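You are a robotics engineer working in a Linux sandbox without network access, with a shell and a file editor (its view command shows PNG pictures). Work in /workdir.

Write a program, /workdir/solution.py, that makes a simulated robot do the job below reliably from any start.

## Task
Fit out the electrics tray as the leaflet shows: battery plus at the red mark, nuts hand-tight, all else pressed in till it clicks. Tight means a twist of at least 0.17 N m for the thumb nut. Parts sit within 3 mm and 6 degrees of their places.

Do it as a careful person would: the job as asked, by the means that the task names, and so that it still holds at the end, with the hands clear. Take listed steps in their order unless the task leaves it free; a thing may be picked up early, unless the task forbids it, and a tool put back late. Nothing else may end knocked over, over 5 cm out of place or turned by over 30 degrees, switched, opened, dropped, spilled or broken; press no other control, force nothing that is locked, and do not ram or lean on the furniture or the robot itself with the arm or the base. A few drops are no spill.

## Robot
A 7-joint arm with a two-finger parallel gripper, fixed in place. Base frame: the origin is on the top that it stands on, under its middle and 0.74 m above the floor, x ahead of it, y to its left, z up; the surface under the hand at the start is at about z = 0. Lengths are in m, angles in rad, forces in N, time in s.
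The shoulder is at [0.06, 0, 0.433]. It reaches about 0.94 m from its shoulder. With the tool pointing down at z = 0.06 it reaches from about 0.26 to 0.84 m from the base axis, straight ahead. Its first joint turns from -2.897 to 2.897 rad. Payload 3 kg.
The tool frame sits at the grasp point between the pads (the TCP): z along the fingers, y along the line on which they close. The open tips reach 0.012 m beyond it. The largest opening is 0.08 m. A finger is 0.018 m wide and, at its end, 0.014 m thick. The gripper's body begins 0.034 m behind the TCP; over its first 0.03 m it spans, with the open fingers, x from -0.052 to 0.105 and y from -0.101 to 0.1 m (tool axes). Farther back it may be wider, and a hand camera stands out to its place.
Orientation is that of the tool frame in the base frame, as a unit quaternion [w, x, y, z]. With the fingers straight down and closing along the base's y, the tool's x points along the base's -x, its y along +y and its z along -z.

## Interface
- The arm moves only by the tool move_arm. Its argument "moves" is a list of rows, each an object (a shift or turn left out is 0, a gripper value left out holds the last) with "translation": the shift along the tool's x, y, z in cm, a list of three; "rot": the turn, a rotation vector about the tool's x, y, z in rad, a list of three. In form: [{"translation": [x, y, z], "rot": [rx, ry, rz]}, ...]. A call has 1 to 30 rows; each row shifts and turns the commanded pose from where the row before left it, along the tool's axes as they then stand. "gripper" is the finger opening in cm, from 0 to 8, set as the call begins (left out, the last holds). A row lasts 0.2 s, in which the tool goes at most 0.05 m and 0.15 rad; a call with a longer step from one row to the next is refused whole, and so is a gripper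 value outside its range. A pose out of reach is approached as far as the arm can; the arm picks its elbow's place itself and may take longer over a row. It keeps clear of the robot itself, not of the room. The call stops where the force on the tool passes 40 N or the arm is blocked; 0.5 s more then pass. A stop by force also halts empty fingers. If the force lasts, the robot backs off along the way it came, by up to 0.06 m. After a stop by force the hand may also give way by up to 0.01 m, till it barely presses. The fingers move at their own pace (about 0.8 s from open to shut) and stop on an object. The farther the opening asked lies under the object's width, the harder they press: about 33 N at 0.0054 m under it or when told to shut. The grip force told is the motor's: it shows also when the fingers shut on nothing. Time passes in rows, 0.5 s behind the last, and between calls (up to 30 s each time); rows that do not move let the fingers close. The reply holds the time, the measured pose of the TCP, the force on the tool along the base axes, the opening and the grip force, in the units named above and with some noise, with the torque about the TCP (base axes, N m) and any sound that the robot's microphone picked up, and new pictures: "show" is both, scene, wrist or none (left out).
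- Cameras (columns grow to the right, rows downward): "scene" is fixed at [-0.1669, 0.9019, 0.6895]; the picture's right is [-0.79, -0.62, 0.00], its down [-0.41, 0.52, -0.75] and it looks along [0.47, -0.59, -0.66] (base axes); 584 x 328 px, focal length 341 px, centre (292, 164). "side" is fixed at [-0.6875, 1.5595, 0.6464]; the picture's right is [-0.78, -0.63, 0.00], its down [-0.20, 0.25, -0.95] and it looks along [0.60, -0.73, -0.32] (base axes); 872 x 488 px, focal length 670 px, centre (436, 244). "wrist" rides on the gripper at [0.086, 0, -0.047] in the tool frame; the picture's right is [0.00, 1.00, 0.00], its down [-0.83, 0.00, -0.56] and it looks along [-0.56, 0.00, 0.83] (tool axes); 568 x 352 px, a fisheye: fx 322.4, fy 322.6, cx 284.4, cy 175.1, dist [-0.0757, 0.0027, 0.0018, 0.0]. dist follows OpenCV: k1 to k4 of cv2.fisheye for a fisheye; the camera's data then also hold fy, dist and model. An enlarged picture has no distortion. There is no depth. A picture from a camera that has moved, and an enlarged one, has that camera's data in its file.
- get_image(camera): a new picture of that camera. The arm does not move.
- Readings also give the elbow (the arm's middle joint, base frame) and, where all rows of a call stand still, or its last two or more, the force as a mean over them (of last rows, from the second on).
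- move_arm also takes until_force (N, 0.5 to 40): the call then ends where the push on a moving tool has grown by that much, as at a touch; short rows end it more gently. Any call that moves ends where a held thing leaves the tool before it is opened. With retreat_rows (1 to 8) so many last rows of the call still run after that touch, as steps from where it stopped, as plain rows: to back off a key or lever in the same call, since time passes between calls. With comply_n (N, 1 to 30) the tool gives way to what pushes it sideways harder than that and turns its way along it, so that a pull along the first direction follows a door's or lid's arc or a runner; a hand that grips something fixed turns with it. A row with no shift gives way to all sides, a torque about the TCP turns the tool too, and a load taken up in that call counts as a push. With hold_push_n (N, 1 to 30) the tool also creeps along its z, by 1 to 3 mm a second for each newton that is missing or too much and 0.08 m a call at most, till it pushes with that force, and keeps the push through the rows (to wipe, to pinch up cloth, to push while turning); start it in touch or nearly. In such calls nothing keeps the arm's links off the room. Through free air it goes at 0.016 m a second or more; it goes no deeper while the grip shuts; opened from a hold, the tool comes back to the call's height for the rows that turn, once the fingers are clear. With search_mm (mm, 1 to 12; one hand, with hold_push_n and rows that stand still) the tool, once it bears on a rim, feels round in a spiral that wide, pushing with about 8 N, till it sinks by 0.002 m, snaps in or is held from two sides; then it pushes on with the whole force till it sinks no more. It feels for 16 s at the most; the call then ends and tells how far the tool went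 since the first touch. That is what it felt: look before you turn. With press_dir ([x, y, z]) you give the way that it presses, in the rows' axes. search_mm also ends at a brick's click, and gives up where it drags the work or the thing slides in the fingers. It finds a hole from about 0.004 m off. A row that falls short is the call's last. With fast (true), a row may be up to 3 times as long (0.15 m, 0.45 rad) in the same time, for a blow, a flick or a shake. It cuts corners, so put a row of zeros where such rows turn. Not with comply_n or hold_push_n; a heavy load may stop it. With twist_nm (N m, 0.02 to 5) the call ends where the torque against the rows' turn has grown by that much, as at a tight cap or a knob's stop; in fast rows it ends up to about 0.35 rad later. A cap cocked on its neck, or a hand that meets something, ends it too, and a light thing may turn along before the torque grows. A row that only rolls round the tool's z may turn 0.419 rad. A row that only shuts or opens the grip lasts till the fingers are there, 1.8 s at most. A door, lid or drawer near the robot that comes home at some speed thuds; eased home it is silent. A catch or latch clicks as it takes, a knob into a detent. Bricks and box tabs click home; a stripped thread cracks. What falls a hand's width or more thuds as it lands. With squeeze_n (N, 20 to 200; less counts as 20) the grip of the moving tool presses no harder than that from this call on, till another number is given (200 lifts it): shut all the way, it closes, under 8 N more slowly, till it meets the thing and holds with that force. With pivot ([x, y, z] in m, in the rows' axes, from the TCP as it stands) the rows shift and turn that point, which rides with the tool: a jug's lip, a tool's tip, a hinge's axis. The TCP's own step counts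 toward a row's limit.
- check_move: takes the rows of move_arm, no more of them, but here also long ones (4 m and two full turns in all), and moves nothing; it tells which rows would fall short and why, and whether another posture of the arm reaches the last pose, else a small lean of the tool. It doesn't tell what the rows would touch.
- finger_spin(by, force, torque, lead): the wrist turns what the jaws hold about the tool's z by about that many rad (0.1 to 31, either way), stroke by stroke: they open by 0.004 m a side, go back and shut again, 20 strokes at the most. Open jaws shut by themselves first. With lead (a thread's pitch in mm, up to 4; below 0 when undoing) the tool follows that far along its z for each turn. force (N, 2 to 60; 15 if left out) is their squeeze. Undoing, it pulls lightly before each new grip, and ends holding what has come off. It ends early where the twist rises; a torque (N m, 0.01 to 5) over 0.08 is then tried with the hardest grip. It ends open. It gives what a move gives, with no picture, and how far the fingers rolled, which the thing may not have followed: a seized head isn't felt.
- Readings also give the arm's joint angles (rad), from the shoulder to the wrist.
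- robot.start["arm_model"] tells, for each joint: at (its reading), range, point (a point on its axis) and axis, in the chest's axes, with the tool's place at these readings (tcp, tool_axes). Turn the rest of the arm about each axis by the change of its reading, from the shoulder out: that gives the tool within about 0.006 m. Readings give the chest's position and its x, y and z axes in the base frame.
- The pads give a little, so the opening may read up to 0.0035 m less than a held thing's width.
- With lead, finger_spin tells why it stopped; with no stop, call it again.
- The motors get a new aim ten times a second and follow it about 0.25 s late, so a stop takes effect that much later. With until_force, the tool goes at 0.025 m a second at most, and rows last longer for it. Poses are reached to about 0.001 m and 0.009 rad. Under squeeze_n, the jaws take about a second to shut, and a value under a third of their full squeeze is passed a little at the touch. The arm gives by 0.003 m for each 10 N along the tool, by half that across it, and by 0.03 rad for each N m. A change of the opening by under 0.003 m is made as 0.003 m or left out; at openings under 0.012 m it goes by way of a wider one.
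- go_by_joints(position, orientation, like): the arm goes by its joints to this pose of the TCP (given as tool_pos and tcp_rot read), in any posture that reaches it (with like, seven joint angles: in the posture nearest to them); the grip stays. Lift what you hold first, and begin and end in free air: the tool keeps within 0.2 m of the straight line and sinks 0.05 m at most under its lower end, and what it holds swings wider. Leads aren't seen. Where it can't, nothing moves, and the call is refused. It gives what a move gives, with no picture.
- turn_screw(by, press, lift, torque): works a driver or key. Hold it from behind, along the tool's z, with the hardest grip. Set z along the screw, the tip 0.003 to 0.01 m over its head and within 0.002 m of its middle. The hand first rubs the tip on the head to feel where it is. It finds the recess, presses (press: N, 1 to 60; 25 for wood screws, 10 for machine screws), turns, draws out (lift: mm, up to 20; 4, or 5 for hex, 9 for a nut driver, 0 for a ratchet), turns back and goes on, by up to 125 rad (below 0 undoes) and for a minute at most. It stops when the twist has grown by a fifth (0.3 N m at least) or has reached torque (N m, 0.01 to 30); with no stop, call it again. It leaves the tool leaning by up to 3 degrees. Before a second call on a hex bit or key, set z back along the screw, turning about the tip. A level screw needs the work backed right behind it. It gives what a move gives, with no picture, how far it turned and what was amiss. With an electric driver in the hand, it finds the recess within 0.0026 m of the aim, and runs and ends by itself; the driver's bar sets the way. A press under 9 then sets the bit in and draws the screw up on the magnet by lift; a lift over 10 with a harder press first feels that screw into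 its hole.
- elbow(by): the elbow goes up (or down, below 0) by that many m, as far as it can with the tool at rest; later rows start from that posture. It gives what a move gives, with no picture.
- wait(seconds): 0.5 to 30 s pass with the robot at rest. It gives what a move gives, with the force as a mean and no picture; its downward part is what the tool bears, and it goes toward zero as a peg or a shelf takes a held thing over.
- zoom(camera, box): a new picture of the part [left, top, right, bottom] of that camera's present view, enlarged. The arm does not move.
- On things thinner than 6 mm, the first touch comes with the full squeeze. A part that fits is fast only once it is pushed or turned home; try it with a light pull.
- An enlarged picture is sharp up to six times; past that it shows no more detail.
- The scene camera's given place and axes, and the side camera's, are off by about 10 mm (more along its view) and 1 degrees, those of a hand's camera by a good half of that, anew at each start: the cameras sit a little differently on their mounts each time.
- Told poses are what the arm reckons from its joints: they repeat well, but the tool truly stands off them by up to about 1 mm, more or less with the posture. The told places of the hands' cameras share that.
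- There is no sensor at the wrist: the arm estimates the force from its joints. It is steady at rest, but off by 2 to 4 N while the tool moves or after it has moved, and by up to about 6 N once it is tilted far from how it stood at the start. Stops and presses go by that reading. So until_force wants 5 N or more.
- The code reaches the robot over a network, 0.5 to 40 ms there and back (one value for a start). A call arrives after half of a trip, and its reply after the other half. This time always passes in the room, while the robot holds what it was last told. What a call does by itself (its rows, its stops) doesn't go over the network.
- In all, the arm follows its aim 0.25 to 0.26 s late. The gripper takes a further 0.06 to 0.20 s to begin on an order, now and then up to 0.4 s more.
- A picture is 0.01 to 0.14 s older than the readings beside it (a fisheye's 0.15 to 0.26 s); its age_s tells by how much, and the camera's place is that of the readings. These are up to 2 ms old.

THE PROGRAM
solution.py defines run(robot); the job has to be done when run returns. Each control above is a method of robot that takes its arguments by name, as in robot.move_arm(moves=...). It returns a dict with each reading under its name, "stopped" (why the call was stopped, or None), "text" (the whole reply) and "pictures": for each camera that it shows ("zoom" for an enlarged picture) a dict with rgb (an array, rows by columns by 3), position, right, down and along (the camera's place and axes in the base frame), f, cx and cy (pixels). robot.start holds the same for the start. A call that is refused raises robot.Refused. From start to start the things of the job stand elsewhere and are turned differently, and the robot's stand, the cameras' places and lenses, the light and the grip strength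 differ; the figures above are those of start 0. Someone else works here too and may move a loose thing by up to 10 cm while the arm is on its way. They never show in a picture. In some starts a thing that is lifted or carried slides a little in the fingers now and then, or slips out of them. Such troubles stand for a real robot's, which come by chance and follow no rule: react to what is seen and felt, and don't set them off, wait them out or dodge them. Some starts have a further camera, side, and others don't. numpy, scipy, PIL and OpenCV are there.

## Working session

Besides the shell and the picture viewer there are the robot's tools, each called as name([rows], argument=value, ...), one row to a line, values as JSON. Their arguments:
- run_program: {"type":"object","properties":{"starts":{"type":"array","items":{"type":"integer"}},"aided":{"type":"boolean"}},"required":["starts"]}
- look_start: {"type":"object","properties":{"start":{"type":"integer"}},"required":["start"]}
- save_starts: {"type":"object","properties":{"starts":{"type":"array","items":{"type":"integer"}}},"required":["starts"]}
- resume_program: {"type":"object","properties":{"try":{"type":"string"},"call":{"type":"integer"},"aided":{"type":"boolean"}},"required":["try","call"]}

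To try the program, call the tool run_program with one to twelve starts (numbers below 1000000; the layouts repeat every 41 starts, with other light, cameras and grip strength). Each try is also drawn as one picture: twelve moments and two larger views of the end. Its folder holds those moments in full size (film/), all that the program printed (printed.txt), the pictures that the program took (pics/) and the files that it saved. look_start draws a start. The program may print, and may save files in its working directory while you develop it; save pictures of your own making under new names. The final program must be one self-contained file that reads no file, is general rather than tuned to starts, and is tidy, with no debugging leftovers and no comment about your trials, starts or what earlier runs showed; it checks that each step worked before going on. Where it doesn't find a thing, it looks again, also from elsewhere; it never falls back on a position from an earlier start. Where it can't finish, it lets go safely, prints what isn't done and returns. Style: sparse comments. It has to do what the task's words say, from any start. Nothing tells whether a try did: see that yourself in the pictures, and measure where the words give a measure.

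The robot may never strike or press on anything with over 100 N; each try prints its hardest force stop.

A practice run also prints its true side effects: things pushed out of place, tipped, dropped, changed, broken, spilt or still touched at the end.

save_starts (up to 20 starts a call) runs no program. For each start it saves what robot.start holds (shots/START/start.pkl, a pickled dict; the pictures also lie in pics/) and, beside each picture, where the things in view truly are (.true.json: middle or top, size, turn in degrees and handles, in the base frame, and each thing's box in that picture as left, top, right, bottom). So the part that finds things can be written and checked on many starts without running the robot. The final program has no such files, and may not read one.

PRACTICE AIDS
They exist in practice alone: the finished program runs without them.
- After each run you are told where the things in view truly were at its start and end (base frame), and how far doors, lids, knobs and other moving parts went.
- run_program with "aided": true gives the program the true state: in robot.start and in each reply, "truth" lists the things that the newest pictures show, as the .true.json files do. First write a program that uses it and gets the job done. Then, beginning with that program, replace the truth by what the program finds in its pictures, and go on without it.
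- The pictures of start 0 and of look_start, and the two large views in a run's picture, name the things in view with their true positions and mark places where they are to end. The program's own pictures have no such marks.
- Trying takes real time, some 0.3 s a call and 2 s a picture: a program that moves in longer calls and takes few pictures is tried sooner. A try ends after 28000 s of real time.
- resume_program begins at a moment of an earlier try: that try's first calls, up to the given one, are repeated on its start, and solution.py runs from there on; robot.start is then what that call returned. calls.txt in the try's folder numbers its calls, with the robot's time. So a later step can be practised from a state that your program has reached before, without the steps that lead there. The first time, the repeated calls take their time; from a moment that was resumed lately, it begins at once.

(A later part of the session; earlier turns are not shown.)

```bash
cd /workdir; ls; ls src dev runs; wc -l src/*
```

```text
dev
pics
runs
shots
solution.py
src
start0
viz
dev:
BP.pkl
_all.py
ba.py
ba3.pkl
build.sh
cal_0.pkl
cal_1.pkl
cal_10.pkl
cal_11.pkl
cal_12.pkl
cal_13.pkl
cal_14.pkl
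cal_15.pkl
cal_16.pkl
cal_17.pkl
cal_18.pkl
cal_19.pkl
cal_2.pkl
cal_20.pkl
cal_21.pkl
cal_22.pkl
cal_23.pkl
cal_24.pkl
cal_25.pkl
cal_3.pkl
cal_4.pkl
cal_5.pkl
cal_6.pkl
cal_7.pkl
cal_8.pkl
cal_9.pkl
col.pkl
collect.py
d1.txt
d2.txt
det.py
det_0.pkl
det_1.pkl
det_11.pkl
det_12.pkl
det_13.pkl
det_14.pkl
det_15.pkl
det_16.pkl
det_18.pkl
det_19.pkl
det_2.pkl
det_20.pkl
det_21.pkl
det_22.pkl
det_23.pkl
det_24.pkl
det_25.pkl
det_3.pkl
det_4.pkl
det_5.pkl
det_6.pkl
det_7.pkl
det_8.pkl
dims.py
exp0.py
exp_jobs.py
handgrid.py
kin0.py
lib0.py
meas.py
mk.sh
mock.py
off.py
pics3.pkl
rot.py
sheet.py
show.py
stats.py
t1.py
t10.py
t11.py
t12.py
t13.py
t14.py
t15.py
t2.py
t3.py
t4.py
t5.py
t6.py
t7.py
t8.py
t9.py
tmp.pkl
truths.py
util.py

runs:
002_start1
005_start3
006_start3
007_start3
008_start3
009_start3
010_start3
011_start3
012_start3
013_start3
014_start3
015_start3
016_start3
017_start3
018_start3
019_start3
020_start4
020_start5
020_start6
021_start5
022_start5
023_start5
024_start5
025_start3
026_start3
027_start3
028_start17
028_start3
029_start0
029_start1
029_start10
029_start11
029_start12
029_start2
029_start4
029_start5
029_start6
029_start7
029_start8
029_start9
030_start13
030_start14
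030_start15
030_start16
030_start18
030_start19
030_start20
030_start21
030_start22
030_start23
030_start24
030_start25

src:
10_geometry.py
20_arm.py
30_seeing.py
40_bench.py
45_parts.py
47_search.py
50_station.py
  172 src/10_geometry.py
  182 src/20_arm.py
  378 src/30_seeing.py
  128 src/40_bench.py
  120 src/45_parts.py
  139 src/47_search.py
  228 src/50_station.py
 1347 total
```

```bash
cd /workdir; cat src/00* src/10* src/20*
```

```text
"""Fits out the electrics tray.

Lengths are in mm. Places are in the board's frame: its origin is on the table
under the middle of the tray, X runs to the right and Y towards the leaflet.
A part's origin is the middle of its foot, with z up as it is fitted.
"""
import itertools

import cv2
import numpy as np
from scipy.sparse.csgraph import dijkstra
from scipy.spatial.transform import Rotation

PI = np.pi
EYE = np.eye(3)
UP = EYE[2]
DOWN = np.diag([-1.0, 1.0, -1.0])
CORNERS = np.array(list(itertools.product((-1.0, 1.0), repeat=3)))


class Trouble(Exception):
    pass


# ---------------------------------------------------------------- geometry

def rot(axis, angle):
    angle = np.asarray(angle, float)
    R = np.zeros(angle.shape + (3, 3))
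    i, j = (axis + 1) % 3, (axis + 2) % 3
    R[..., axis, axis] = 1
    R[..., i, i] = R[..., j, j] = np.cos(angle)
    R[..., j, i] = np.sin(angle)
    R[..., i, j] = -np.sin(angle)
    return R


def spin(vector):
    return Rotation.from_rotvec(vector).as_matrix()


def spin_of(R):
    return Rotation.from_matrix(R).as_rotvec()


def pose(p=(0, 0, 0), R=EYE):
    p, R = np.asarray(p, float), np.asarray(R, float)
    T = np.zeros(np.broadcast_shapes(p.shape[:-1], R.shape[:-2]) + (4, 4))
    T[..., :3, :3], T[..., :3, 3], T[..., 3, 3] = R, p, 1
    return T


def inv(T):
    R = np.swapaxes(T[..., :3, :3], -1, -2)
    return pose(-(R @ T[..., :3, 3:])[..., 0], R)


def carry(T, points):
    return np.asarray(points, float) @ np.swapaxes(T[..., :3, :3], -1, -2) + T[..., None, :3, 3]


def shifted(T, by):
    return pose(T[..., :3, 3] + by, T[..., :3, :3])


def norm(v):
    return np.sqrt((np.asarray(v) ** 2).sum(-1))


def unit(v):
    return v / np.maximum(norm(v), 1e-9)[..., None]


def angle_between(a, b):
    return np.arccos(np.clip((a * b).sum(-1), -1, 1))


def around(n):
    return np.arange(n) * 2 * PI / n


class Boxes:
    """Oriented boxes: poses T and half sizes h."""

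    def __init__(self, T=(), h=()):
        self.T = np.reshape(T, (-1, 4, 4))
        self.h = np.reshape(h, (-1, 3))

    @staticmethod
    def span(x, y, z):
        lo, hi = np.transpose([x, y, z])
        return Boxes(pose((lo + hi) / 2), abs(hi - lo) / 2)

    @staticmethod
    def block(w, d, z, x=0, y=0):
        return Boxes.span((x - w / 2, x + w / 2), (y - d / 2, y + d / 2), z)

    @staticmethod
    def drum(d, z, x=0, y=0):
        T = pose((x, y, np.mean(z)), rot(2, around(8)[:4]))
        return Boxes(T, [(d / 2, d / 4.83, (z[1] - z[0]) / 2)] * 4)

    def __add__(self, other):
        return Boxes(np.r_[self.T, other.T], np.r_[self.h, other.h])

    def at(self, T):
        return Boxes(T @ self.T, self.h)

    def corners(self):
        return carry(self.T, CORNERS * self.h[:, None]).reshape(-1, 3)

    def local(self, points):
        R, c = self.T[:, :3, :3], self.T[:, :3, 3]
        flat = np.reshape(points, (-1, 3)) @ R.transpose(1, 0, 2).reshape(3, -1)
        return flat.reshape(np.shape(points)[:-1] + c.shape) - np.einsum('nij,ni->nj', R, c)

    def distance(self, points):
        return norm(np.maximum(abs(self.local(points)) - self.h, 0))

    def near(self, point, reach):
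        keep = self.distance(point) < reach
        return Boxes(self.T[keep], self.h[keep])

    def hide(self, points, eye, shrink=0.25):
        """Whether the sight line from each point to the eye passes through a box."""
        a = self.local(points)
        d = self.local(eye) - a
        d = np.where(abs(d) < 1e-9, 1e-9, d)
        h = np.maximum(self.h - shrink, 0.05)
        lo, hi = (-h - a) / d, (h - a) / d
        enter, leave = np.minimum(lo, hi).max(-1), np.maximum(lo, hi).min(-1)
        return ((enter < leave) & (leave > 0) & (enter < 1)).any(-1)


def separation(Ta, ha, Tb, hb):
    """The widest gap between pairs of boxes over their separating axes."""
    At = Ta[:, :3, :3].transpose(0, 2, 1)
    R = At @ Tb[:, :3, :3]
    t = (At @ (Tb[:, :3, 3:] - Ta[:, :3, 3:]))[..., 0]
    A = abs(R)
    gap = np.maximum((abs(t) - ha - (A * hb[:, None]).sum(2)).max(1),
                     (abs((R * t[..., None]).sum(1)) - hb - (A * ha[..., None]).sum(1)).max(1))
    for i, j in itertools.product(range(3), repeat=2):
        a, b, c, d = (i + 1) % 3, (i + 2) % 3, (j + 1) % 3, (j + 2) % 3
        length = np.sqrt(np.maximum(1 - R[:, i, j] ** 2, 1e-12))
        g = (abs(t[:, b] * R[:, a, j] - t[:, a] * R[:, b, j])
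             - ha[:, a] * A[:, b, j] - ha[:, b] * A[:, a, j] - hb[:, c] * A[:, i, d] - hb[:, d] * A[:, i, c])
        gap = np.where(length > 0.03, np.maximum(gap, g / length), gap)
    return gap


def clearance(movers, poses, obstacles, cap=12.0):
    """Gap of each moving box to the obstacles at each pose, up to cap."""
    poses = np.reshape(poses, (-1, 4, 4))
    gaps = np.full((len(poses), len(movers.h)), float(cap))
    if not gaps.size or not len(obstacles.h):
        return gaps
    for first in range(0, len(poses), 500):
        T = poses[first:first + 500, None] @ movers.T
        for m, h in enumerate(movers.h):
            centres = T[:, m, :3, 3]
            middle = centres.mean(0)
            close = obstacles.near(middle, norm(centres - middle).max() + norm(h) + cap)
            if not len(close.h):
                continue
            k, n = np.nonzero(close.distance(centres) < norm(h) + cap)
            if len(k):
                gap = separation(T[k, m], np.tile(h, (len(k), 1)), close.T[n], close.h[n])
                np.minimum.at(gaps[:, m], first + k, gap)
    return gaps


# ---------------------------------------------------------------- the arm

TIP = 12.0
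HAND = (Boxes.span((-21, 21), (-102, 102), (-70, -35))
        + Boxes.span((-31, 31), (-102, 102), (-118, -70))
        + Boxes.span((-46, 46), (-46, 46), (-165, -112))
        + Boxes.span((-54.5, -20), (-22, 22), (-87, -48.7))
        + Boxes(pose((92.5, 0, -69), rot(1, -0.598)), (13.5, 16, 12.8))
        + Boxes(pose((55, 0, -90), rot(1, -0.45)), (36, 14, 11)))


def fingers(shut, opening):
    """The room that the fingers take up between two openings; the tips come first."""
    a, b = shut / 2, opening / 2
    boxes = Boxes()
    for x, inner, outer, z in ((9, 0, 14, (-9, TIP)), (10, 2, 21, (-20, -9)), (10.5, 4, 27, (-36, -20))):
        for side in (-1, 1):
            boxes += Boxes.span((-x, x), (side * (a + inner), side * (b + outer)), z)
    return boxes


def tool(yaw, tilt=0.0):
    """Fingers down; a positive tilt lifts the camera."""
    return rot(2, yaw) @ rot(1, tilt) @ DOWN


class Joints:
    UPPER = np.array([82.5, 0, 316])
    FORE = np.array([-82.5, 0, 384])
    WRIST = np.array([-88.0, 0, 207])

    def __init__(self, start):
        self.lo, self.hi = np.transpose(start['arm_model']['range'])
        self.shoulder = np.array(start['chest position']) * 1000 + (60, 0, 0)

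    def chain(self, q):
        q = np.moveaxis(np.asarray(q, float), -1, 0)
        R3 = rot(2, q[0]) @ rot(1, q[1]) @ rot(2, q[2])
        R4 = R3 @ rot(1, q[3])
        R6 = R4 @ rot(2, q[4]) @ rot(1, q[5])
        elbow = self.shoulder + R3 @ self.UPPER
        wrist = elbow + R4 @ self.FORE
        return elbow, wrist, R4, R6, pose(wrist + R6 @ self.WRIST, R6 @ rot(2, q[6]))

    def forward(self, q):
        return self.chain(q)[-1]

    def balls(self, q):
        """Spheres round the forearm and the wrist."""
        elbow, wrist, R4, R6, _ = self.chain(q)
        centres = [elbow] + [wrist - R4[..., 2] * d for d in (300, 220, 150, 80)]
        centres += [wrist + R6 @ v for v in ((0, -45, 0), (0, 45, 0), (-88, 0, 0), (-88, 0, -35))]
        return np.stack(centres, -2), np.array([85, 70, 68, 78, 88, 60, 60, 55, 50])

    def postures(self, T):
        """All joint settings that reach T, sampled along the last joint."""
        q7 = np.linspace(self.lo[6], self.hi[6], 360)
        R6 = T[:3, :3] @ rot(2, -q7)
        v = T[:3, 3] - R6 @ self.WRIST - self.shoulder
        a, b = norm(self.UPPER), norm(self.FORE)
        with np.errstate(invalid='ignore'):
            q4 = np.arccos(((v * v).sum(1) - a * a - b * b) / (2 * a * b))
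            q4 += np.arccos(self.UPPER @ self.FORE / a / b)
            w = rot(1, -q4) @ self.UPPER + self.FORE
            v6 = np.einsum('nji,nj->ni', R6, v)
            q5 = np.arcsin(-v6[:, 1] / w[:, 0])
        q5 = np.stack([q5, np.sign(q5) * PI - q5])
        q6 = (np.arctan2(w[:, 0] * np.cos(q5), w[:, 2]) - np.arctan2(v6[:, 0], v6[:, 2]) + 2) % (2 * PI) - 2
        R3 = R6 @ rot(1, -q6) @ rot(2, -q5) @ rot(1, -q4)
        k = np.array([1, -1])[:, None, None]
        q = np.stack(np.broadcast_arrays(
            np.arctan2(k * R3[..., 1, 2], k * R3[..., 0, 2]), k * np.arccos(np.clip(R3[..., 2, 2], -1, 1)),
            np.arctan2(k * R3[..., 2, 1], -k * R3[..., 2, 0]), q4, q5, q6, q7), -1).reshape(-1, 7)
        return q[self.slack(q) > 0.04]

    def slack(self, q):
        return np.minimum(q - self.lo, self.hi - q).min(-1)

    def strain(self, q):
        tight = np.maximum(0.25 - np.minimum(q - self.lo, self.hi - q), 0)
        return (0.3 * q[..., 2] ** 2 + (np.sin(q[..., 1]) * np.sin(q[..., 2])) ** 2 + 0.06 * q[..., 4] ** 2
                + 20 * (tight ** 2).sum(-1) + 4 * np.maximum(0.8 - q[..., 3], 0))

    def follow(self, q, T):
        """The posture that the arm slides into from q on a short straight way to T."""
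        q = np.array(q, float)
        for _ in range(25):
            F = self.forward(q + np.r_[np.zeros((1, 7)), 1e-4 * np.eye(7)])
            F = np.r_[F, T[None]]
            d = np.c_[(F[1:, :3, 3] - F[0, :3, 3]) / 300, spin_of(F[1:, :3, :3] @ F[0, :3, :3].T)]
            J, error = d[:7].T / 1e-4, d[7]
            if norm(error) < 3e-4:
                return q
            step = J.T @ np.linalg.solve(J @ J.T + 1e-4 * np.eye(6), error)
            q += step * min(1, 0.2 / abs(step).max())
        return None


class Arm:
    """The robot's controls, with poses in the board's frame."""

    def __init__(self, robot):
        self.robot = robot
        self.joints = Joints(robot.start)
        self.base = np.eye(4)
        self.sounds = []
        self.read(robot.start)
        self.aim = self.told

    def read(self, reply):
        w, x, y, z = reply['tcp_rot']
        self.told = pose(np.array(reply['tool_pos']) * 1000, Rotation.from_quat([x, y, z, w]).as_matrix())
        self.q = np.array(reply['joint angles'])
        self.width = reply['grip_width'] * 1000
        self.effort = np.array(reply['ft_force'])
        self.text = reply['text']
        self.stopped = bool(reply['stopped'])
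        self.sounds += [line[6:] for line in self.text.split('\n') if line.startswith('heard:')]

    @property
    def T(self):
        return self.base @ self.told

    @property
    def goal(self):
        return self.base @ self.aim

    @property
    def force(self):
        return self.base[:3, :3] @ self.effort

    def rows(self, T, step, turn=0.14):
        move = inv(self.goal) @ T
        twist = spin_of(move[:3, :3])
        n = int(max(1, np.ceil(norm(move[:3, 3]) / step), np.ceil(norm(twist) / turn)))
        return [{'translation': (spin(-twist * i / n) @ move[:3, 3] / n / 10).tolist(),
                 'rot': (twist / n).tolist()} for i in range(n)]

    def reaches(self, T):
        return 'fall short' not in self.robot.check_move(moves=self.rows(T, 20)[:30])['text']

    def line(self, T, step=40.0, **options):
        """Moves straight to T and tells whether it got there without a stop."""
        rows = self.rows(T, step)
        for first in range(0, len(rows), 30):
            self.read(self.robot.move_arm(moves=rows[first:first + 30], **options))
            if self.stopped or 'commanded pose' in self.text or 'fell short' in self.text:
                self.aim = self.told
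                return False
        self.aim = inv(self.base) @ T
        if 'hold_push_n' in options or norm(self.aim[:3, 3] - self.told[:3, 3]) > 14:
            self.aim = self.told
            return False
        return True

    def nudge(self, by, step=40.0, **options):
        return self.line(shifted(self.goal, by), step, **options)

    def grip(self, opening):
        self.read(self.robot.move_arm(moves=[{}], gripper=float(np.clip(opening, 0, 80)) / 10))

    def rest(self, seconds=0.5):
        self.read(self.robot.wait(seconds=seconds))

    def swing(self, q, T=None, depth=0):
        """Goes by the joints; a refused way is taken in halves."""
        target = self.joints.forward(q) if T is None else inv(self.base) @ T
        x, y, z, w = Rotation.from_matrix(target[:3, :3]).as_quat().tolist()
        try:
            self.read(self.robot.go_by_joints(position=(target[:3, 3] / 1000).tolist(), orientation=[w, x, y, z],
                                              like=np.asarray(q).tolist()))
        except self.robot.Refused as refusal:
            if depth > 2:
                raise Trouble('the arm found no way: %s' % refusal)
            self.swing((self.q + q) / 2, None, depth + 1)
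            return self.swing(q, T, depth + 1)
        self.aim = target
        if self.stopped or norm(target[:3, 3] - self.told[:3, 3]) > 6:
            self.aim = self.told
            raise Trouble('the arm was stopped on its way')

cat: 'src/00*': No such file or directory
```

```bash
cd /workdir; cat src/30*
```

```text
# ---------------------------------------------------------------- seeing

class Shape:
    """Sample points on the edges and faces of boxes and turned solids.

    Toned samples have the thing's own colour, the others its accent. A face counts as an edge of area / girth.
    Marks, such as lettering, tell poses apart but are too fine to fit a pose to."""
    CREASE, SMOOTH, FLAT, MARK, FACE = range(5)

    def __init__(self, step, girth=0):
        self.step, self.girth = step, girth
        self.solids = Boxes()
        self.p, self.t, self.n1, self.n2, self.out = (np.zeros((0, 3)) for _ in range(5))
        self.kind, self.toned, self.weight, self.fillet = (np.zeros(0) for _ in range(4))

    def add(self, p, **columns):
        self.p = np.r_[self.p, p]
        for name, value in columns.items():
            old = getattr(self, name)
            setattr(self, name, np.r_[old, np.broadcast_to(value, (len(p),) + old.shape[1:])])

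    def edge(self, a, b, n1, n2, out, kind, toned, weight=1.0, fillet=0.0):
        length = norm(b - a)
        n = max(1, int(round(length / self.step)))
        self.add(a + np.outer((np.arange(n) + 0.5) / n, b - a), t=unit(b - a), n1=n1, n2=n2, out=out,
                 kind=kind, toned=toned, weight=weight * length / n, fillet=fillet)

    def face(self, points, normals, area, toned):
        if self.girth:
            self.add(points, t=UP, n1=normals, n2=normals, out=normals, kind=self.FACE, toned=toned,
                     weight=area / self.girth / len(points), fillet=0)

    def spaced(self, length):
        n = max(1, int(length / self.step / 1.3))
        return ((np.arange(n) + 0.5) / n - 0.5) * length

    def box(self, w, d, z, x=0, y=0, toned=True, weight=1.0, fillet=0.0):
        box = Boxes.block(w, d, z, x, y)
        c, h = box.T[0, :3, 3], box.h[0] - fillet
        for k, s1, s2 in itertools.product(range(3), (-1, 1), (-1, 1)):
            n1, n2 = s1 * EYE[(k + 1) % 3], s2 * EYE[(k + 2) % 3]
            if h[k] > 0.8:
                middle, half = c + (n1 + n2) * h, EYE[k] * h
                self.edge(middle - half, middle + half, n1, n2, unit(n1 + n2), self.CREASE, toned, weight, fillet)
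        for k, side in itertools.product(range(3), (-1, 1)):
            a, b = 2 * box.h[0, [(k + 1) % 3, (k + 2) % 3]]
            if min(a, b) > 3:
                points = np.roll(grid([side * box.h[0, k]], self.spaced(a), self.spaced(b)), k, 1)
                self.face(c + points, side * EYE[k], a * b * weight, toned)
        self.solids += Boxes(box.T, box.h - 1.1 * fillet)
        return self

    def patch(self, w, h, centre, across=EYE[0], normal=UP, toned=True):
        u, v, c = np.array(across, float), np.cross(normal, across), np.array(centre, float)
        for out, far, side in ((u, w, v * h), (-u, w, v * h), (v, h, u * w), (-v, h, u * w)):
            self.edge(c + (out * far - side) / 2, c + (out * far + side) / 2, normal, normal, out, self.FLAT, toned)
        return self

    def strokes(self, a, b, along, normal, count, weight):
        self.add(np.linspace(a, b, count), t=along, n1=normal, n2=normal, out=np.cross(along, normal),
                 kind=self.MARK, toned=False, weight=2 * weight / count, fillet=0)
        return self

    def circle(self, r, z, x, y, n1, n2, kind, toned, weight=1.0):
        a = around(max(12, int(2 * PI * r / self.step)))
        radial = np.c_[np.cos(a), np.sin(a), 0 * a]
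        n1, n2 = (radial * n[0] + UP * n[1] for n in (n1, n2))
        self.add(radial * r + (x, y, z), t=np.cross(UP, radial), n1=n1, n2=n2,
                 out=radial if kind == self.FLAT else unit(n1 + n2), kind=kind, toned=toned,
                 weight=weight * 2 * PI * r / len(a), fillet=0)

    def ring(self, d, z, x=0, y=0, facing=1, toned=False, weight=1.0):
        self.circle(d / 2, z, x, y, (0, facing), (0, facing), self.FLAT, toned, weight)
        return self

    def turned(self, profile, x=0, y=0, toned=True):
        """A solid of revolution; the profile lists (diameter, z) from the foot up."""
        rz = np.array(profile, float) / (2, 1)
        normals = [(0, -1)] + [unit(np.array([v[1], -v[0]])) for v in np.diff(rz, axis=0)] + [(0, 1)]
        for i, (r, z) in enumerate(rz):
            self.circle(r, z, x, y, normals[i], normals[i + 1], self.CREASE, toned)
        for (r, z0), (r1, z1) in zip(rz, rz[1:]):
            if r == r1:
                self.solids += Boxes.drum(1.84 * r, (z0, z1), x, y)
                for a in around(32):
                    n, n1, n2 = rot(2, a + np.array([0, -PI / 32, PI / 32]))[:, :, 0]
                    self.edge(n * r + (x, y, z0), n * r + (x, y, z1), n1, n2, n, self.SMOOTH, toned)
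                radial = rot(2, around(10))[:, :, 0]
                for z in self.spaced(z1 - z0) + (z0 + z1) / 2:
                    self.face(radial * r + (x, y, z), radial, 2 * PI * r * (z1 - z0) / len(self.spaced(z1 - z0)), toned)
        for (r, z), facing in ((rz[0], -UP), (rz[-1], UP)):
            self.face(rot(2, around(6))[:, :, 0] * 0.7 * r + (x, y, z), facing, PI * r * r, toned)
        return self

    def seen_from(self, eye):
        """Which samples show from the eye (or from each of several), and which lie on the outline."""
        sight = eye[..., None, :] - self.p
        a, b = (sight * self.n1).sum(-1) > 0, (sight * self.n2).sum(-1) > 0
        shown = np.where(self.kind == self.SMOOTH, a != b, a | b)
        index = np.nonzero(shown)
        eyes = np.broadcast_to(eye[..., None, :], sight.shape)[index]
        shown[index] = ~self.solids.hide(self.p[index[-1]], eyes)
        return shown, (a != b) | (self.kind == self.FLAT)


def sample(image, uv):
    uv = uv.astype(np.float32)
    flat = uv.reshape(len(uv), -1, 2)
    return cv2.remap(image, flat, None, cv2.INTER_LINEAR, borderMode=cv2.BORDER_REPLICATE).reshape(
        uv.shape[:-1] + image.shape[2:])


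class View:
    """Enlarged wrist pictures from one place, joined into one pinhole picture."""

    def __init__(self, pictures, told, opening):
        first = pictures[0]
        self.told, self.opening = told, opening
        axes = Rotation.from_matrix(np.transpose([first['right'], first['down'], first['along']])).as_matrix()
        self.mount = pose(np.array(first['position']) * 1000, axes)
        self.f = min(p['f'] for p in pictures)
        frames = np.array([(np.array([[0, 0], p['rgb'].shape[1::-1]]) - (p['cx'], p['cy'])) / p['f']
                           for p in pictures]) * self.f
        corner = frames[:, 0].min(0)
        size = tuple(int(v) for v in np.round(frames[:, 1].max(0) - corner))
        self.c = -corner - 0.5
        total, weight = np.zeros(size[::-1] + (3,), np.float32), np.zeros(size[::-1], np.float32)
        for p, frame in zip(pictures, frames):
            k = self.f / p['f']
            M = np.c_[np.eye(2) * k, frame[0] - corner + 0.5 * k - 0.5]
            ramps = [np.minimum(np.arange(n) + 1, n - np.arange(n)) for n in p['rgb'].shape[:2]]
            w = cv2.warpAffine(np.outer(*ramps).astype(np.float32), M, size)
            total += cv2.warpAffine(p['rgb'], M, size, borderMode=cv2.BORDER_REPLICATE) * w[..., None]
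            weight += w
        self.valid = (weight > 0).astype(np.uint8)
        self.rgb = (total / np.maximum(weight, 1e-6)[..., None] + 0.5).astype(np.uint8)
        self.T = self.mount
        self.blockers = Boxes()
        self.gains = np.ones(3, np.float32)

    @property
    def eye(self):
        return self.T[:3, 3]

    def pixel(self, points):
        """Pixels of points that are given in the camera's frame."""
        return points[..., :2] / np.maximum(points[..., 2:], 1) * self.f + self.c

    def project(self, points):
        return self.pixel(carry(inv(self.T), points))

    def holds(self, uv):
        size = np.array(self.valid.shape[::-1])
        i = np.clip(uv, 0, size - 1).astype(int)
        return ((uv > 2) & (uv < size - 3)).all(-1) & (self.valid[i[..., 1], i[..., 0]] > 0)

    def on_level(self, uv, z):
        rays = np.c_[(np.reshape(uv, (-1, 2)) - self.c) / self.f, np.ones(np.size(uv) // 2)] @ self.T[:3, :3].T
        return self.eye + rays * ((z - self.eye[2]) / rays[:, 2])[:, None]

    def middle(self):
        return self.on_level(np.array(self.rgb.shape[1::-1]) / 2, 20)[0]

    def plan(self, xs, ys, z):
        """The picture laid flat on the level z, and where it is valid."""
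        X, Y = np.meshgrid(xs, ys)
        uv = self.project(np.stack([X, Y, np.broadcast_to(z, X.shape)], -1))
        return sample(self.rgb, uv), self.holds(uv)


HUES = {'red': [(1, 0.55, -0.24)],
        'orange': [(1.6, -0.15, -0.55), (-1, -0.55, 0.3)],
        'yellow': [(-1.5, -1, -0.3), (1, 0, 0.15), (-3, 0, 0.55)],
        'brass': [(-0.6, -1.3, -0.5), (-2, 0, 0.75), (2, 0, 0)],
        'green': [(-0.8, -0.5, -0.25), (-1, 0, -0.08)],
        'blue': [(-0.6, 0.7, -0.22)]}


def tone(rgb, colour):
    """Above zero where a white-balanced picture has the colour."""
    if colour == 'bright':
        return np.log(rgb.max(-1) + 14)
    level = np.log(rgb + (16 if colour in HUES else 4))
    u, v = level[..., 0] - level[..., 1], level[..., 2] - level[..., 1]
    if colour in HUES:
        return np.clip(np.min([a * u + b * v + c for a, b, c in HUES[colour]], 0), -0.35, 0.6)
    grey = np.maximum(1.6 * (0.14 - np.hypot(u, v)), -0.45)
    return grey if colour == 'grey' else np.maximum(grey, 0.6 * np.minimum(3.5 - level[..., 0], 0.5))


def belief(tones):
    return np.clip(0.5 + tones * 5, 0, 1)


class Patch:
    """The piece of a view round one thing, at a fixed number of mm to a pixel."""
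    BINS = 8

    def __init__(self, view, centre, radius, colour, grain=0.3, blockers=Boxes(), accent='grey'):
        self.view = view
        self.blockers = view.blockers + blockers
        middle = carry(inv(view.T), [centre])[0]
        scale = middle[2] / view.f / grain
        scale = scale if scale < 0.9 else 1.0
        half = radius * view.f * norm(middle) / middle[2] ** 2
        size = view.rgb.shape[1::-1]
        lo = np.clip(view.pixel(middle) - half, 0, np.subtract(size, 40)).astype(int)
        hi = np.maximum(np.clip(view.pixel(middle) + half, 0, size).astype(int), lo + 40)
        rgb = view.rgb[lo[1]:hi[1], lo[0]:hi[0]] * view.gains
        rgb = cv2.GaussianBlur(cv2.resize(rgb, None, fx=scale, fy=scale, interpolation=cv2.INTER_AREA), (0, 0), 0.7)
        self.f, self.c = view.f * scale, (view.c + 0.5 - lo) * scale - 0.5
        self.grain = middle[2] / self.f
        self.image = np.dstack([np.log(rgb + 14), tone(rgb, colour)]).astype(np.float32)
        self.beliefs = belief(np.dstack([tone(rgb, accent), self.image[..., 3]])).astype(np.float32)
        self.maps = {}

    def pixel(self, points):
        return points[..., :2] / np.maximum(points[..., 2:], 1) * self.f + self.c

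    def outline(self, shape, M, index, rim):
        """Camera-frame points, outward picture normals and weights of samples; M takes the shape to the camera."""
        R = np.swapaxes(M[..., :3, :3], -1, -2)
        p, t, out = shape.p[index] @ R + M[..., None, :3, 3], shape.t[index] @ R, shape.out[index] @ R
        across = np.cross(t, unit(p))
        n = unit(across) * np.where((across * out).sum(-1) < 0, -1, 1)[..., None]
        lit = 0.35 + 0.65 * np.maximum(out @ self.view.T[2, :3], 0)
        weight = np.where(shape.kind[index] == shape.FACE, abs((out * unit(p)).sum(-1)) * lit,
                          norm(across) * np.where(rim & (shape.toned[index] > 0), 1, 0.5))
        p = p + np.where(rim[..., None], n, out) * shape.fillet[index][:, None]
        return p, unit(n[..., :2]), weight * shape.weight[index]

    def showing(self, shape, M, faces):
        shown, rim = shape.seen_from(inv(M)[:3, 3])
        index = np.nonzero(shown & ((shape.kind == shape.FACE) == faces))[0]
        p, n, weight = self.outline(shape, M, index, rim[index])
        uv = self.pixel(p)
        keep = ((uv > 1) & (uv < np.array(self.image.shape[1::-1]) - 2)).all(-1) & self.view.holds(self.view.pixel(p))
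        if len(self.blockers.h) and len(p):
            keep &= ~self.blockers.hide(carry(self.view.T, p), self.view.eye, 0.4)
        return index[keep], p[keep], n[keep], weight[keep], rim[index][keep]

    def marks(self, shape, M, reach):
        """For each edge sample that shows, the nearest good edge along its normal."""
        index, p, n, weight, rim = self.showing(shape, M, False)
        if len(index) < 2:
            return None
        span = max(1, int(round(reach / self.grain)))
        s = np.arange(-span - 2, span + 3)
        line = self.pixel(p)[:, None] + n[:, None] * s[:, None]
        along = n[:, None, ::-1] * (1, -1)
        profile = sum(sample(self.image, line + along * k) for k in (-1.5, 0, 1.5)) / 3
        slope = (profile[:, 2:] - profile[:, :-2]) / 2
        plain, toned = norm(slope[..., :3]), -slope[..., 3]
        signed = (rim & (shape.toned[index] > 0))[:, None]
        strength = np.where(signed, np.maximum(0.4 * plain + toned, 0), plain)
        left, mid, right = strength[:, :-2], strength[:, 1:-1], strength[:, 2:]
        quality = mid ** 2 / (mid ** 2 + 0.03 ** 2) * ((mid >= left) & (mid >= right))
        best = (quality * np.sqrt(mid / mid.max(1, keepdims=True).clip(1e-6))
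                * np.exp(-0.7 * (s[2:-2] / span) ** 2)).argmax(1)
        a, b, c, quality = (v[np.arange(len(p)), best] for v in (left, mid, right, quality))
        offset = s[2:-2][best] + np.clip(0.5 * (c - a) / np.maximum(2 * b - a - c, 1e-6), -0.5, 0.5)
        return dict(p=carry(inv(M), p), n=n, at=(self.pixel(p) * n).sum(1) + offset, mm=p[:, 2] / self.f,
                    offset=offset, quality=quality, weight=weight, firm=shape.kind[index] != shape.MARK, index=index)

    def evidence(self, slack):
        """Maps of edges by direction, plain and by the fall of the tone, spread over slack mm; then of colours."""
        if slack not in self.maps:
            gx, gy = (cv2.Sobel(self.image, -1, *d, scale=0.125) for d in ((1, 0), (0, 1)))
            energy = (gx[..., :3] ** 2 + gy[..., :3] ** 2).sum(2)
            fall = gx[..., 3] ** 2 + gy[..., 3] ** 2
            plain, toned = [], []
            for a in around(2 * self.BINS):
                d = gx * np.float32(np.cos(a)) + gy * np.float32(np.sin(a))
                if a < PI - 0.01:
                    e = (d[..., :3] ** 2).sum(2)
                    plain.append((e / (energy + 1e-6)) ** 4 * e / (e + 0.04 ** 2))
                e = np.maximum(-d[..., 3], 0) ** 2
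                toned.append((e / (fall + 1e-6)) ** 4 * e / (e + 0.06 ** 2))
            r = max(1, int(round(slack / self.grain * 0.6)))
            disc = cv2.getStructuringElement(cv2.MORPH_ELLIPSE, (2 * r + 1, 2 * r + 1))
            maps = np.array([cv2.GaussianBlur(cv2.dilate(cv2.GaussianBlur(m, (0, 0), 0.8), disc), (0, 0), 0.6 * r)
                             for m in plain + toned])
            plain, toned = maps[:self.BINS], maps[self.BINS:]
            plain = np.tile(plain - 0.5 * plain.mean(0), (2, 1, 1))
            colours = cv2.GaussianBlur(self.beliefs, (0, 0), 0.6 * r).transpose(2, 0, 1)
            maps = np.r_[plain - 0.15, 0.5 * plain + 0.8 * toned - 0.4 * toned.mean(0) - 0.2, 0.8 * colours - 0.35]
            rows, columns = np.indices(maps.shape[1:])
            maps[:, ~self.view.holds((np.dstack([columns, rows]) - self.c) * self.view.f / self.f + self.view.c)] = 0
            maps[:, [0, -1]] = maps[:, :, [0, -1]] = 0
            self.maps[slack] = maps
        return self.maps[slack]

    def sweep(self, shape, poses, shifts, slack):
        """The evidence for every pose at every shift."""
        maps = self.evidence(slack)
        _, rows, columns = maps.shape
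        M = inv(self.view.T) @ poses
        shown, rim = shape.seen_from(inv(M)[:, :3, 3])
        p, n, weight = self.outline(shape, M, slice(None), rim)
        toned = shape.toned > 0
        layer = np.round(np.arctan2(n[..., 1], n[..., 0]) * self.BINS / PI).astype(int) % (2 * self.BINS)
        layer = np.where(shape.kind == shape.FACE, 4 * self.BINS + toned, layer + 2 * self.BINS * (rim & toned))
        owner = np.nonzero(shown)[0]
        x, y, z = np.ascontiguousarray(p[shown].T, np.float32)
        layer, weight = (layer[shown] * rows * columns).astype(np.int32), weight[shown].astype(np.float32)
        scores = np.zeros((len(poses), len(shifts)))
        for j, (dx, dy, dz) in enumerate((shifts @ self.view.T[:3, :3]).astype(np.float32)):
            k = np.float32(self.f) / (z + dz)
            u = np.clip((x + dx) * k + np.float32(self.c[0] + 0.5), 0, columns - 1).astype(np.int32)
            v = np.clip((y + dy) * k + np.float32(self.c[1] + 0.5), 0, rows - 1).astype(np.int32)
            scores[:, j] = np.bincount(owner, maps.take(layer + v * columns + u) * weight, len(poses))
        return scores


def align(shape, patches, place, spread, reaches, x=None):
    """Adjusts the numbers x, each expected within its spread, till the shape's edges meet the pictures'.

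    place(x) gives the shape's pose in each patch's camera frame."""
    spread = np.array(spread, float)
    x = np.zeros(len(spread)) if x is None else np.array(x, float)
    for reach in reaches:
        found = [(i, patch, patch.marks(shape, M, reach)) for i, (patch, M) in enumerate(zip(patches, place(x)))]
        found = [item for item in found if item[2]]
        if not found:
            break

        def misses(x):
            M = place(x)
            return np.concatenate([((patch.pixel(carry(M[i], m['p'])) * m['n']).sum(1) - m['at']) * m['mm']
                                   for i, patch, m in found])

        trust = np.concatenate([m['quality'] * m['weight'] * m['firm'] for _, _, m in found]) / 8
        r = misses(x)
        J = np.transpose([(misses(x + d) - r) * 1e3 for d in np.diag(spread * 1e-3)])
        step = np.zeros(len(x))
        for sigma in np.maximum(reach * np.array([1, 0.5, 0.35, 0.25]), 0.12):
            w = trust / sigma ** 2 / (1 + ((r + J @ step) / sigma) ** 2) ** 1.5
            step = np.linalg.solve(J.T * w @ J + np.eye(len(x)), -(J.T * w @ r) - x / spread)
        x = x + step * spread
    return x


def moved(T, x, centre=np.zeros(3)):
    """T shifted by x[:3] and turned by x[3:] about one of its own points."""
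    R = spin(x[3:6]) @ T[:3, :3]
    return pose(T[:3, 3] + x[:3] + (T[:3, :3] - R) @ centre, R)


def fit(shape, patches, T, spread, reaches, centre=np.zeros(3)):
    cameras = inv(np.array([patch.view.T for patch in patches]))
    return moved(T, align(shape, patches, lambda x: cameras @ moved(T, x, centre), spread, reaches), centre)


def support(shape, patches, T):
    """How much of the shape the pictures confirm at this pose, and how much of it should show."""
    good = due = 0.0
    for patch in patches:
        M = inv(patch.view.T) @ T
        m = patch.marks(shape, M, 0.9)
        if m:
            good += (m['weight'] * m['quality'] / (1 + (m['offset'] * m['mm'] / 0.6) ** 4)).sum()
            due += m['weight'].sum()
        index, p, _, weight, _ = patch.showing(shape, M, True)
        if len(index):
            beliefs = sample(patch.beliefs, patch.pixel(p)[:, None])[:, 0]
            good += weight @ np.where(shape.toned[index], beliefs[:, 1], beliefs[:, 0])
            due += weight.sum()
    return good, due


def grid(*axes):
    return np.array(list(itertools.product(*axes)), float)


def steps(reach, step):
    return np.arange(-round(reach / step), round(reach / step) + 1) * step
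```

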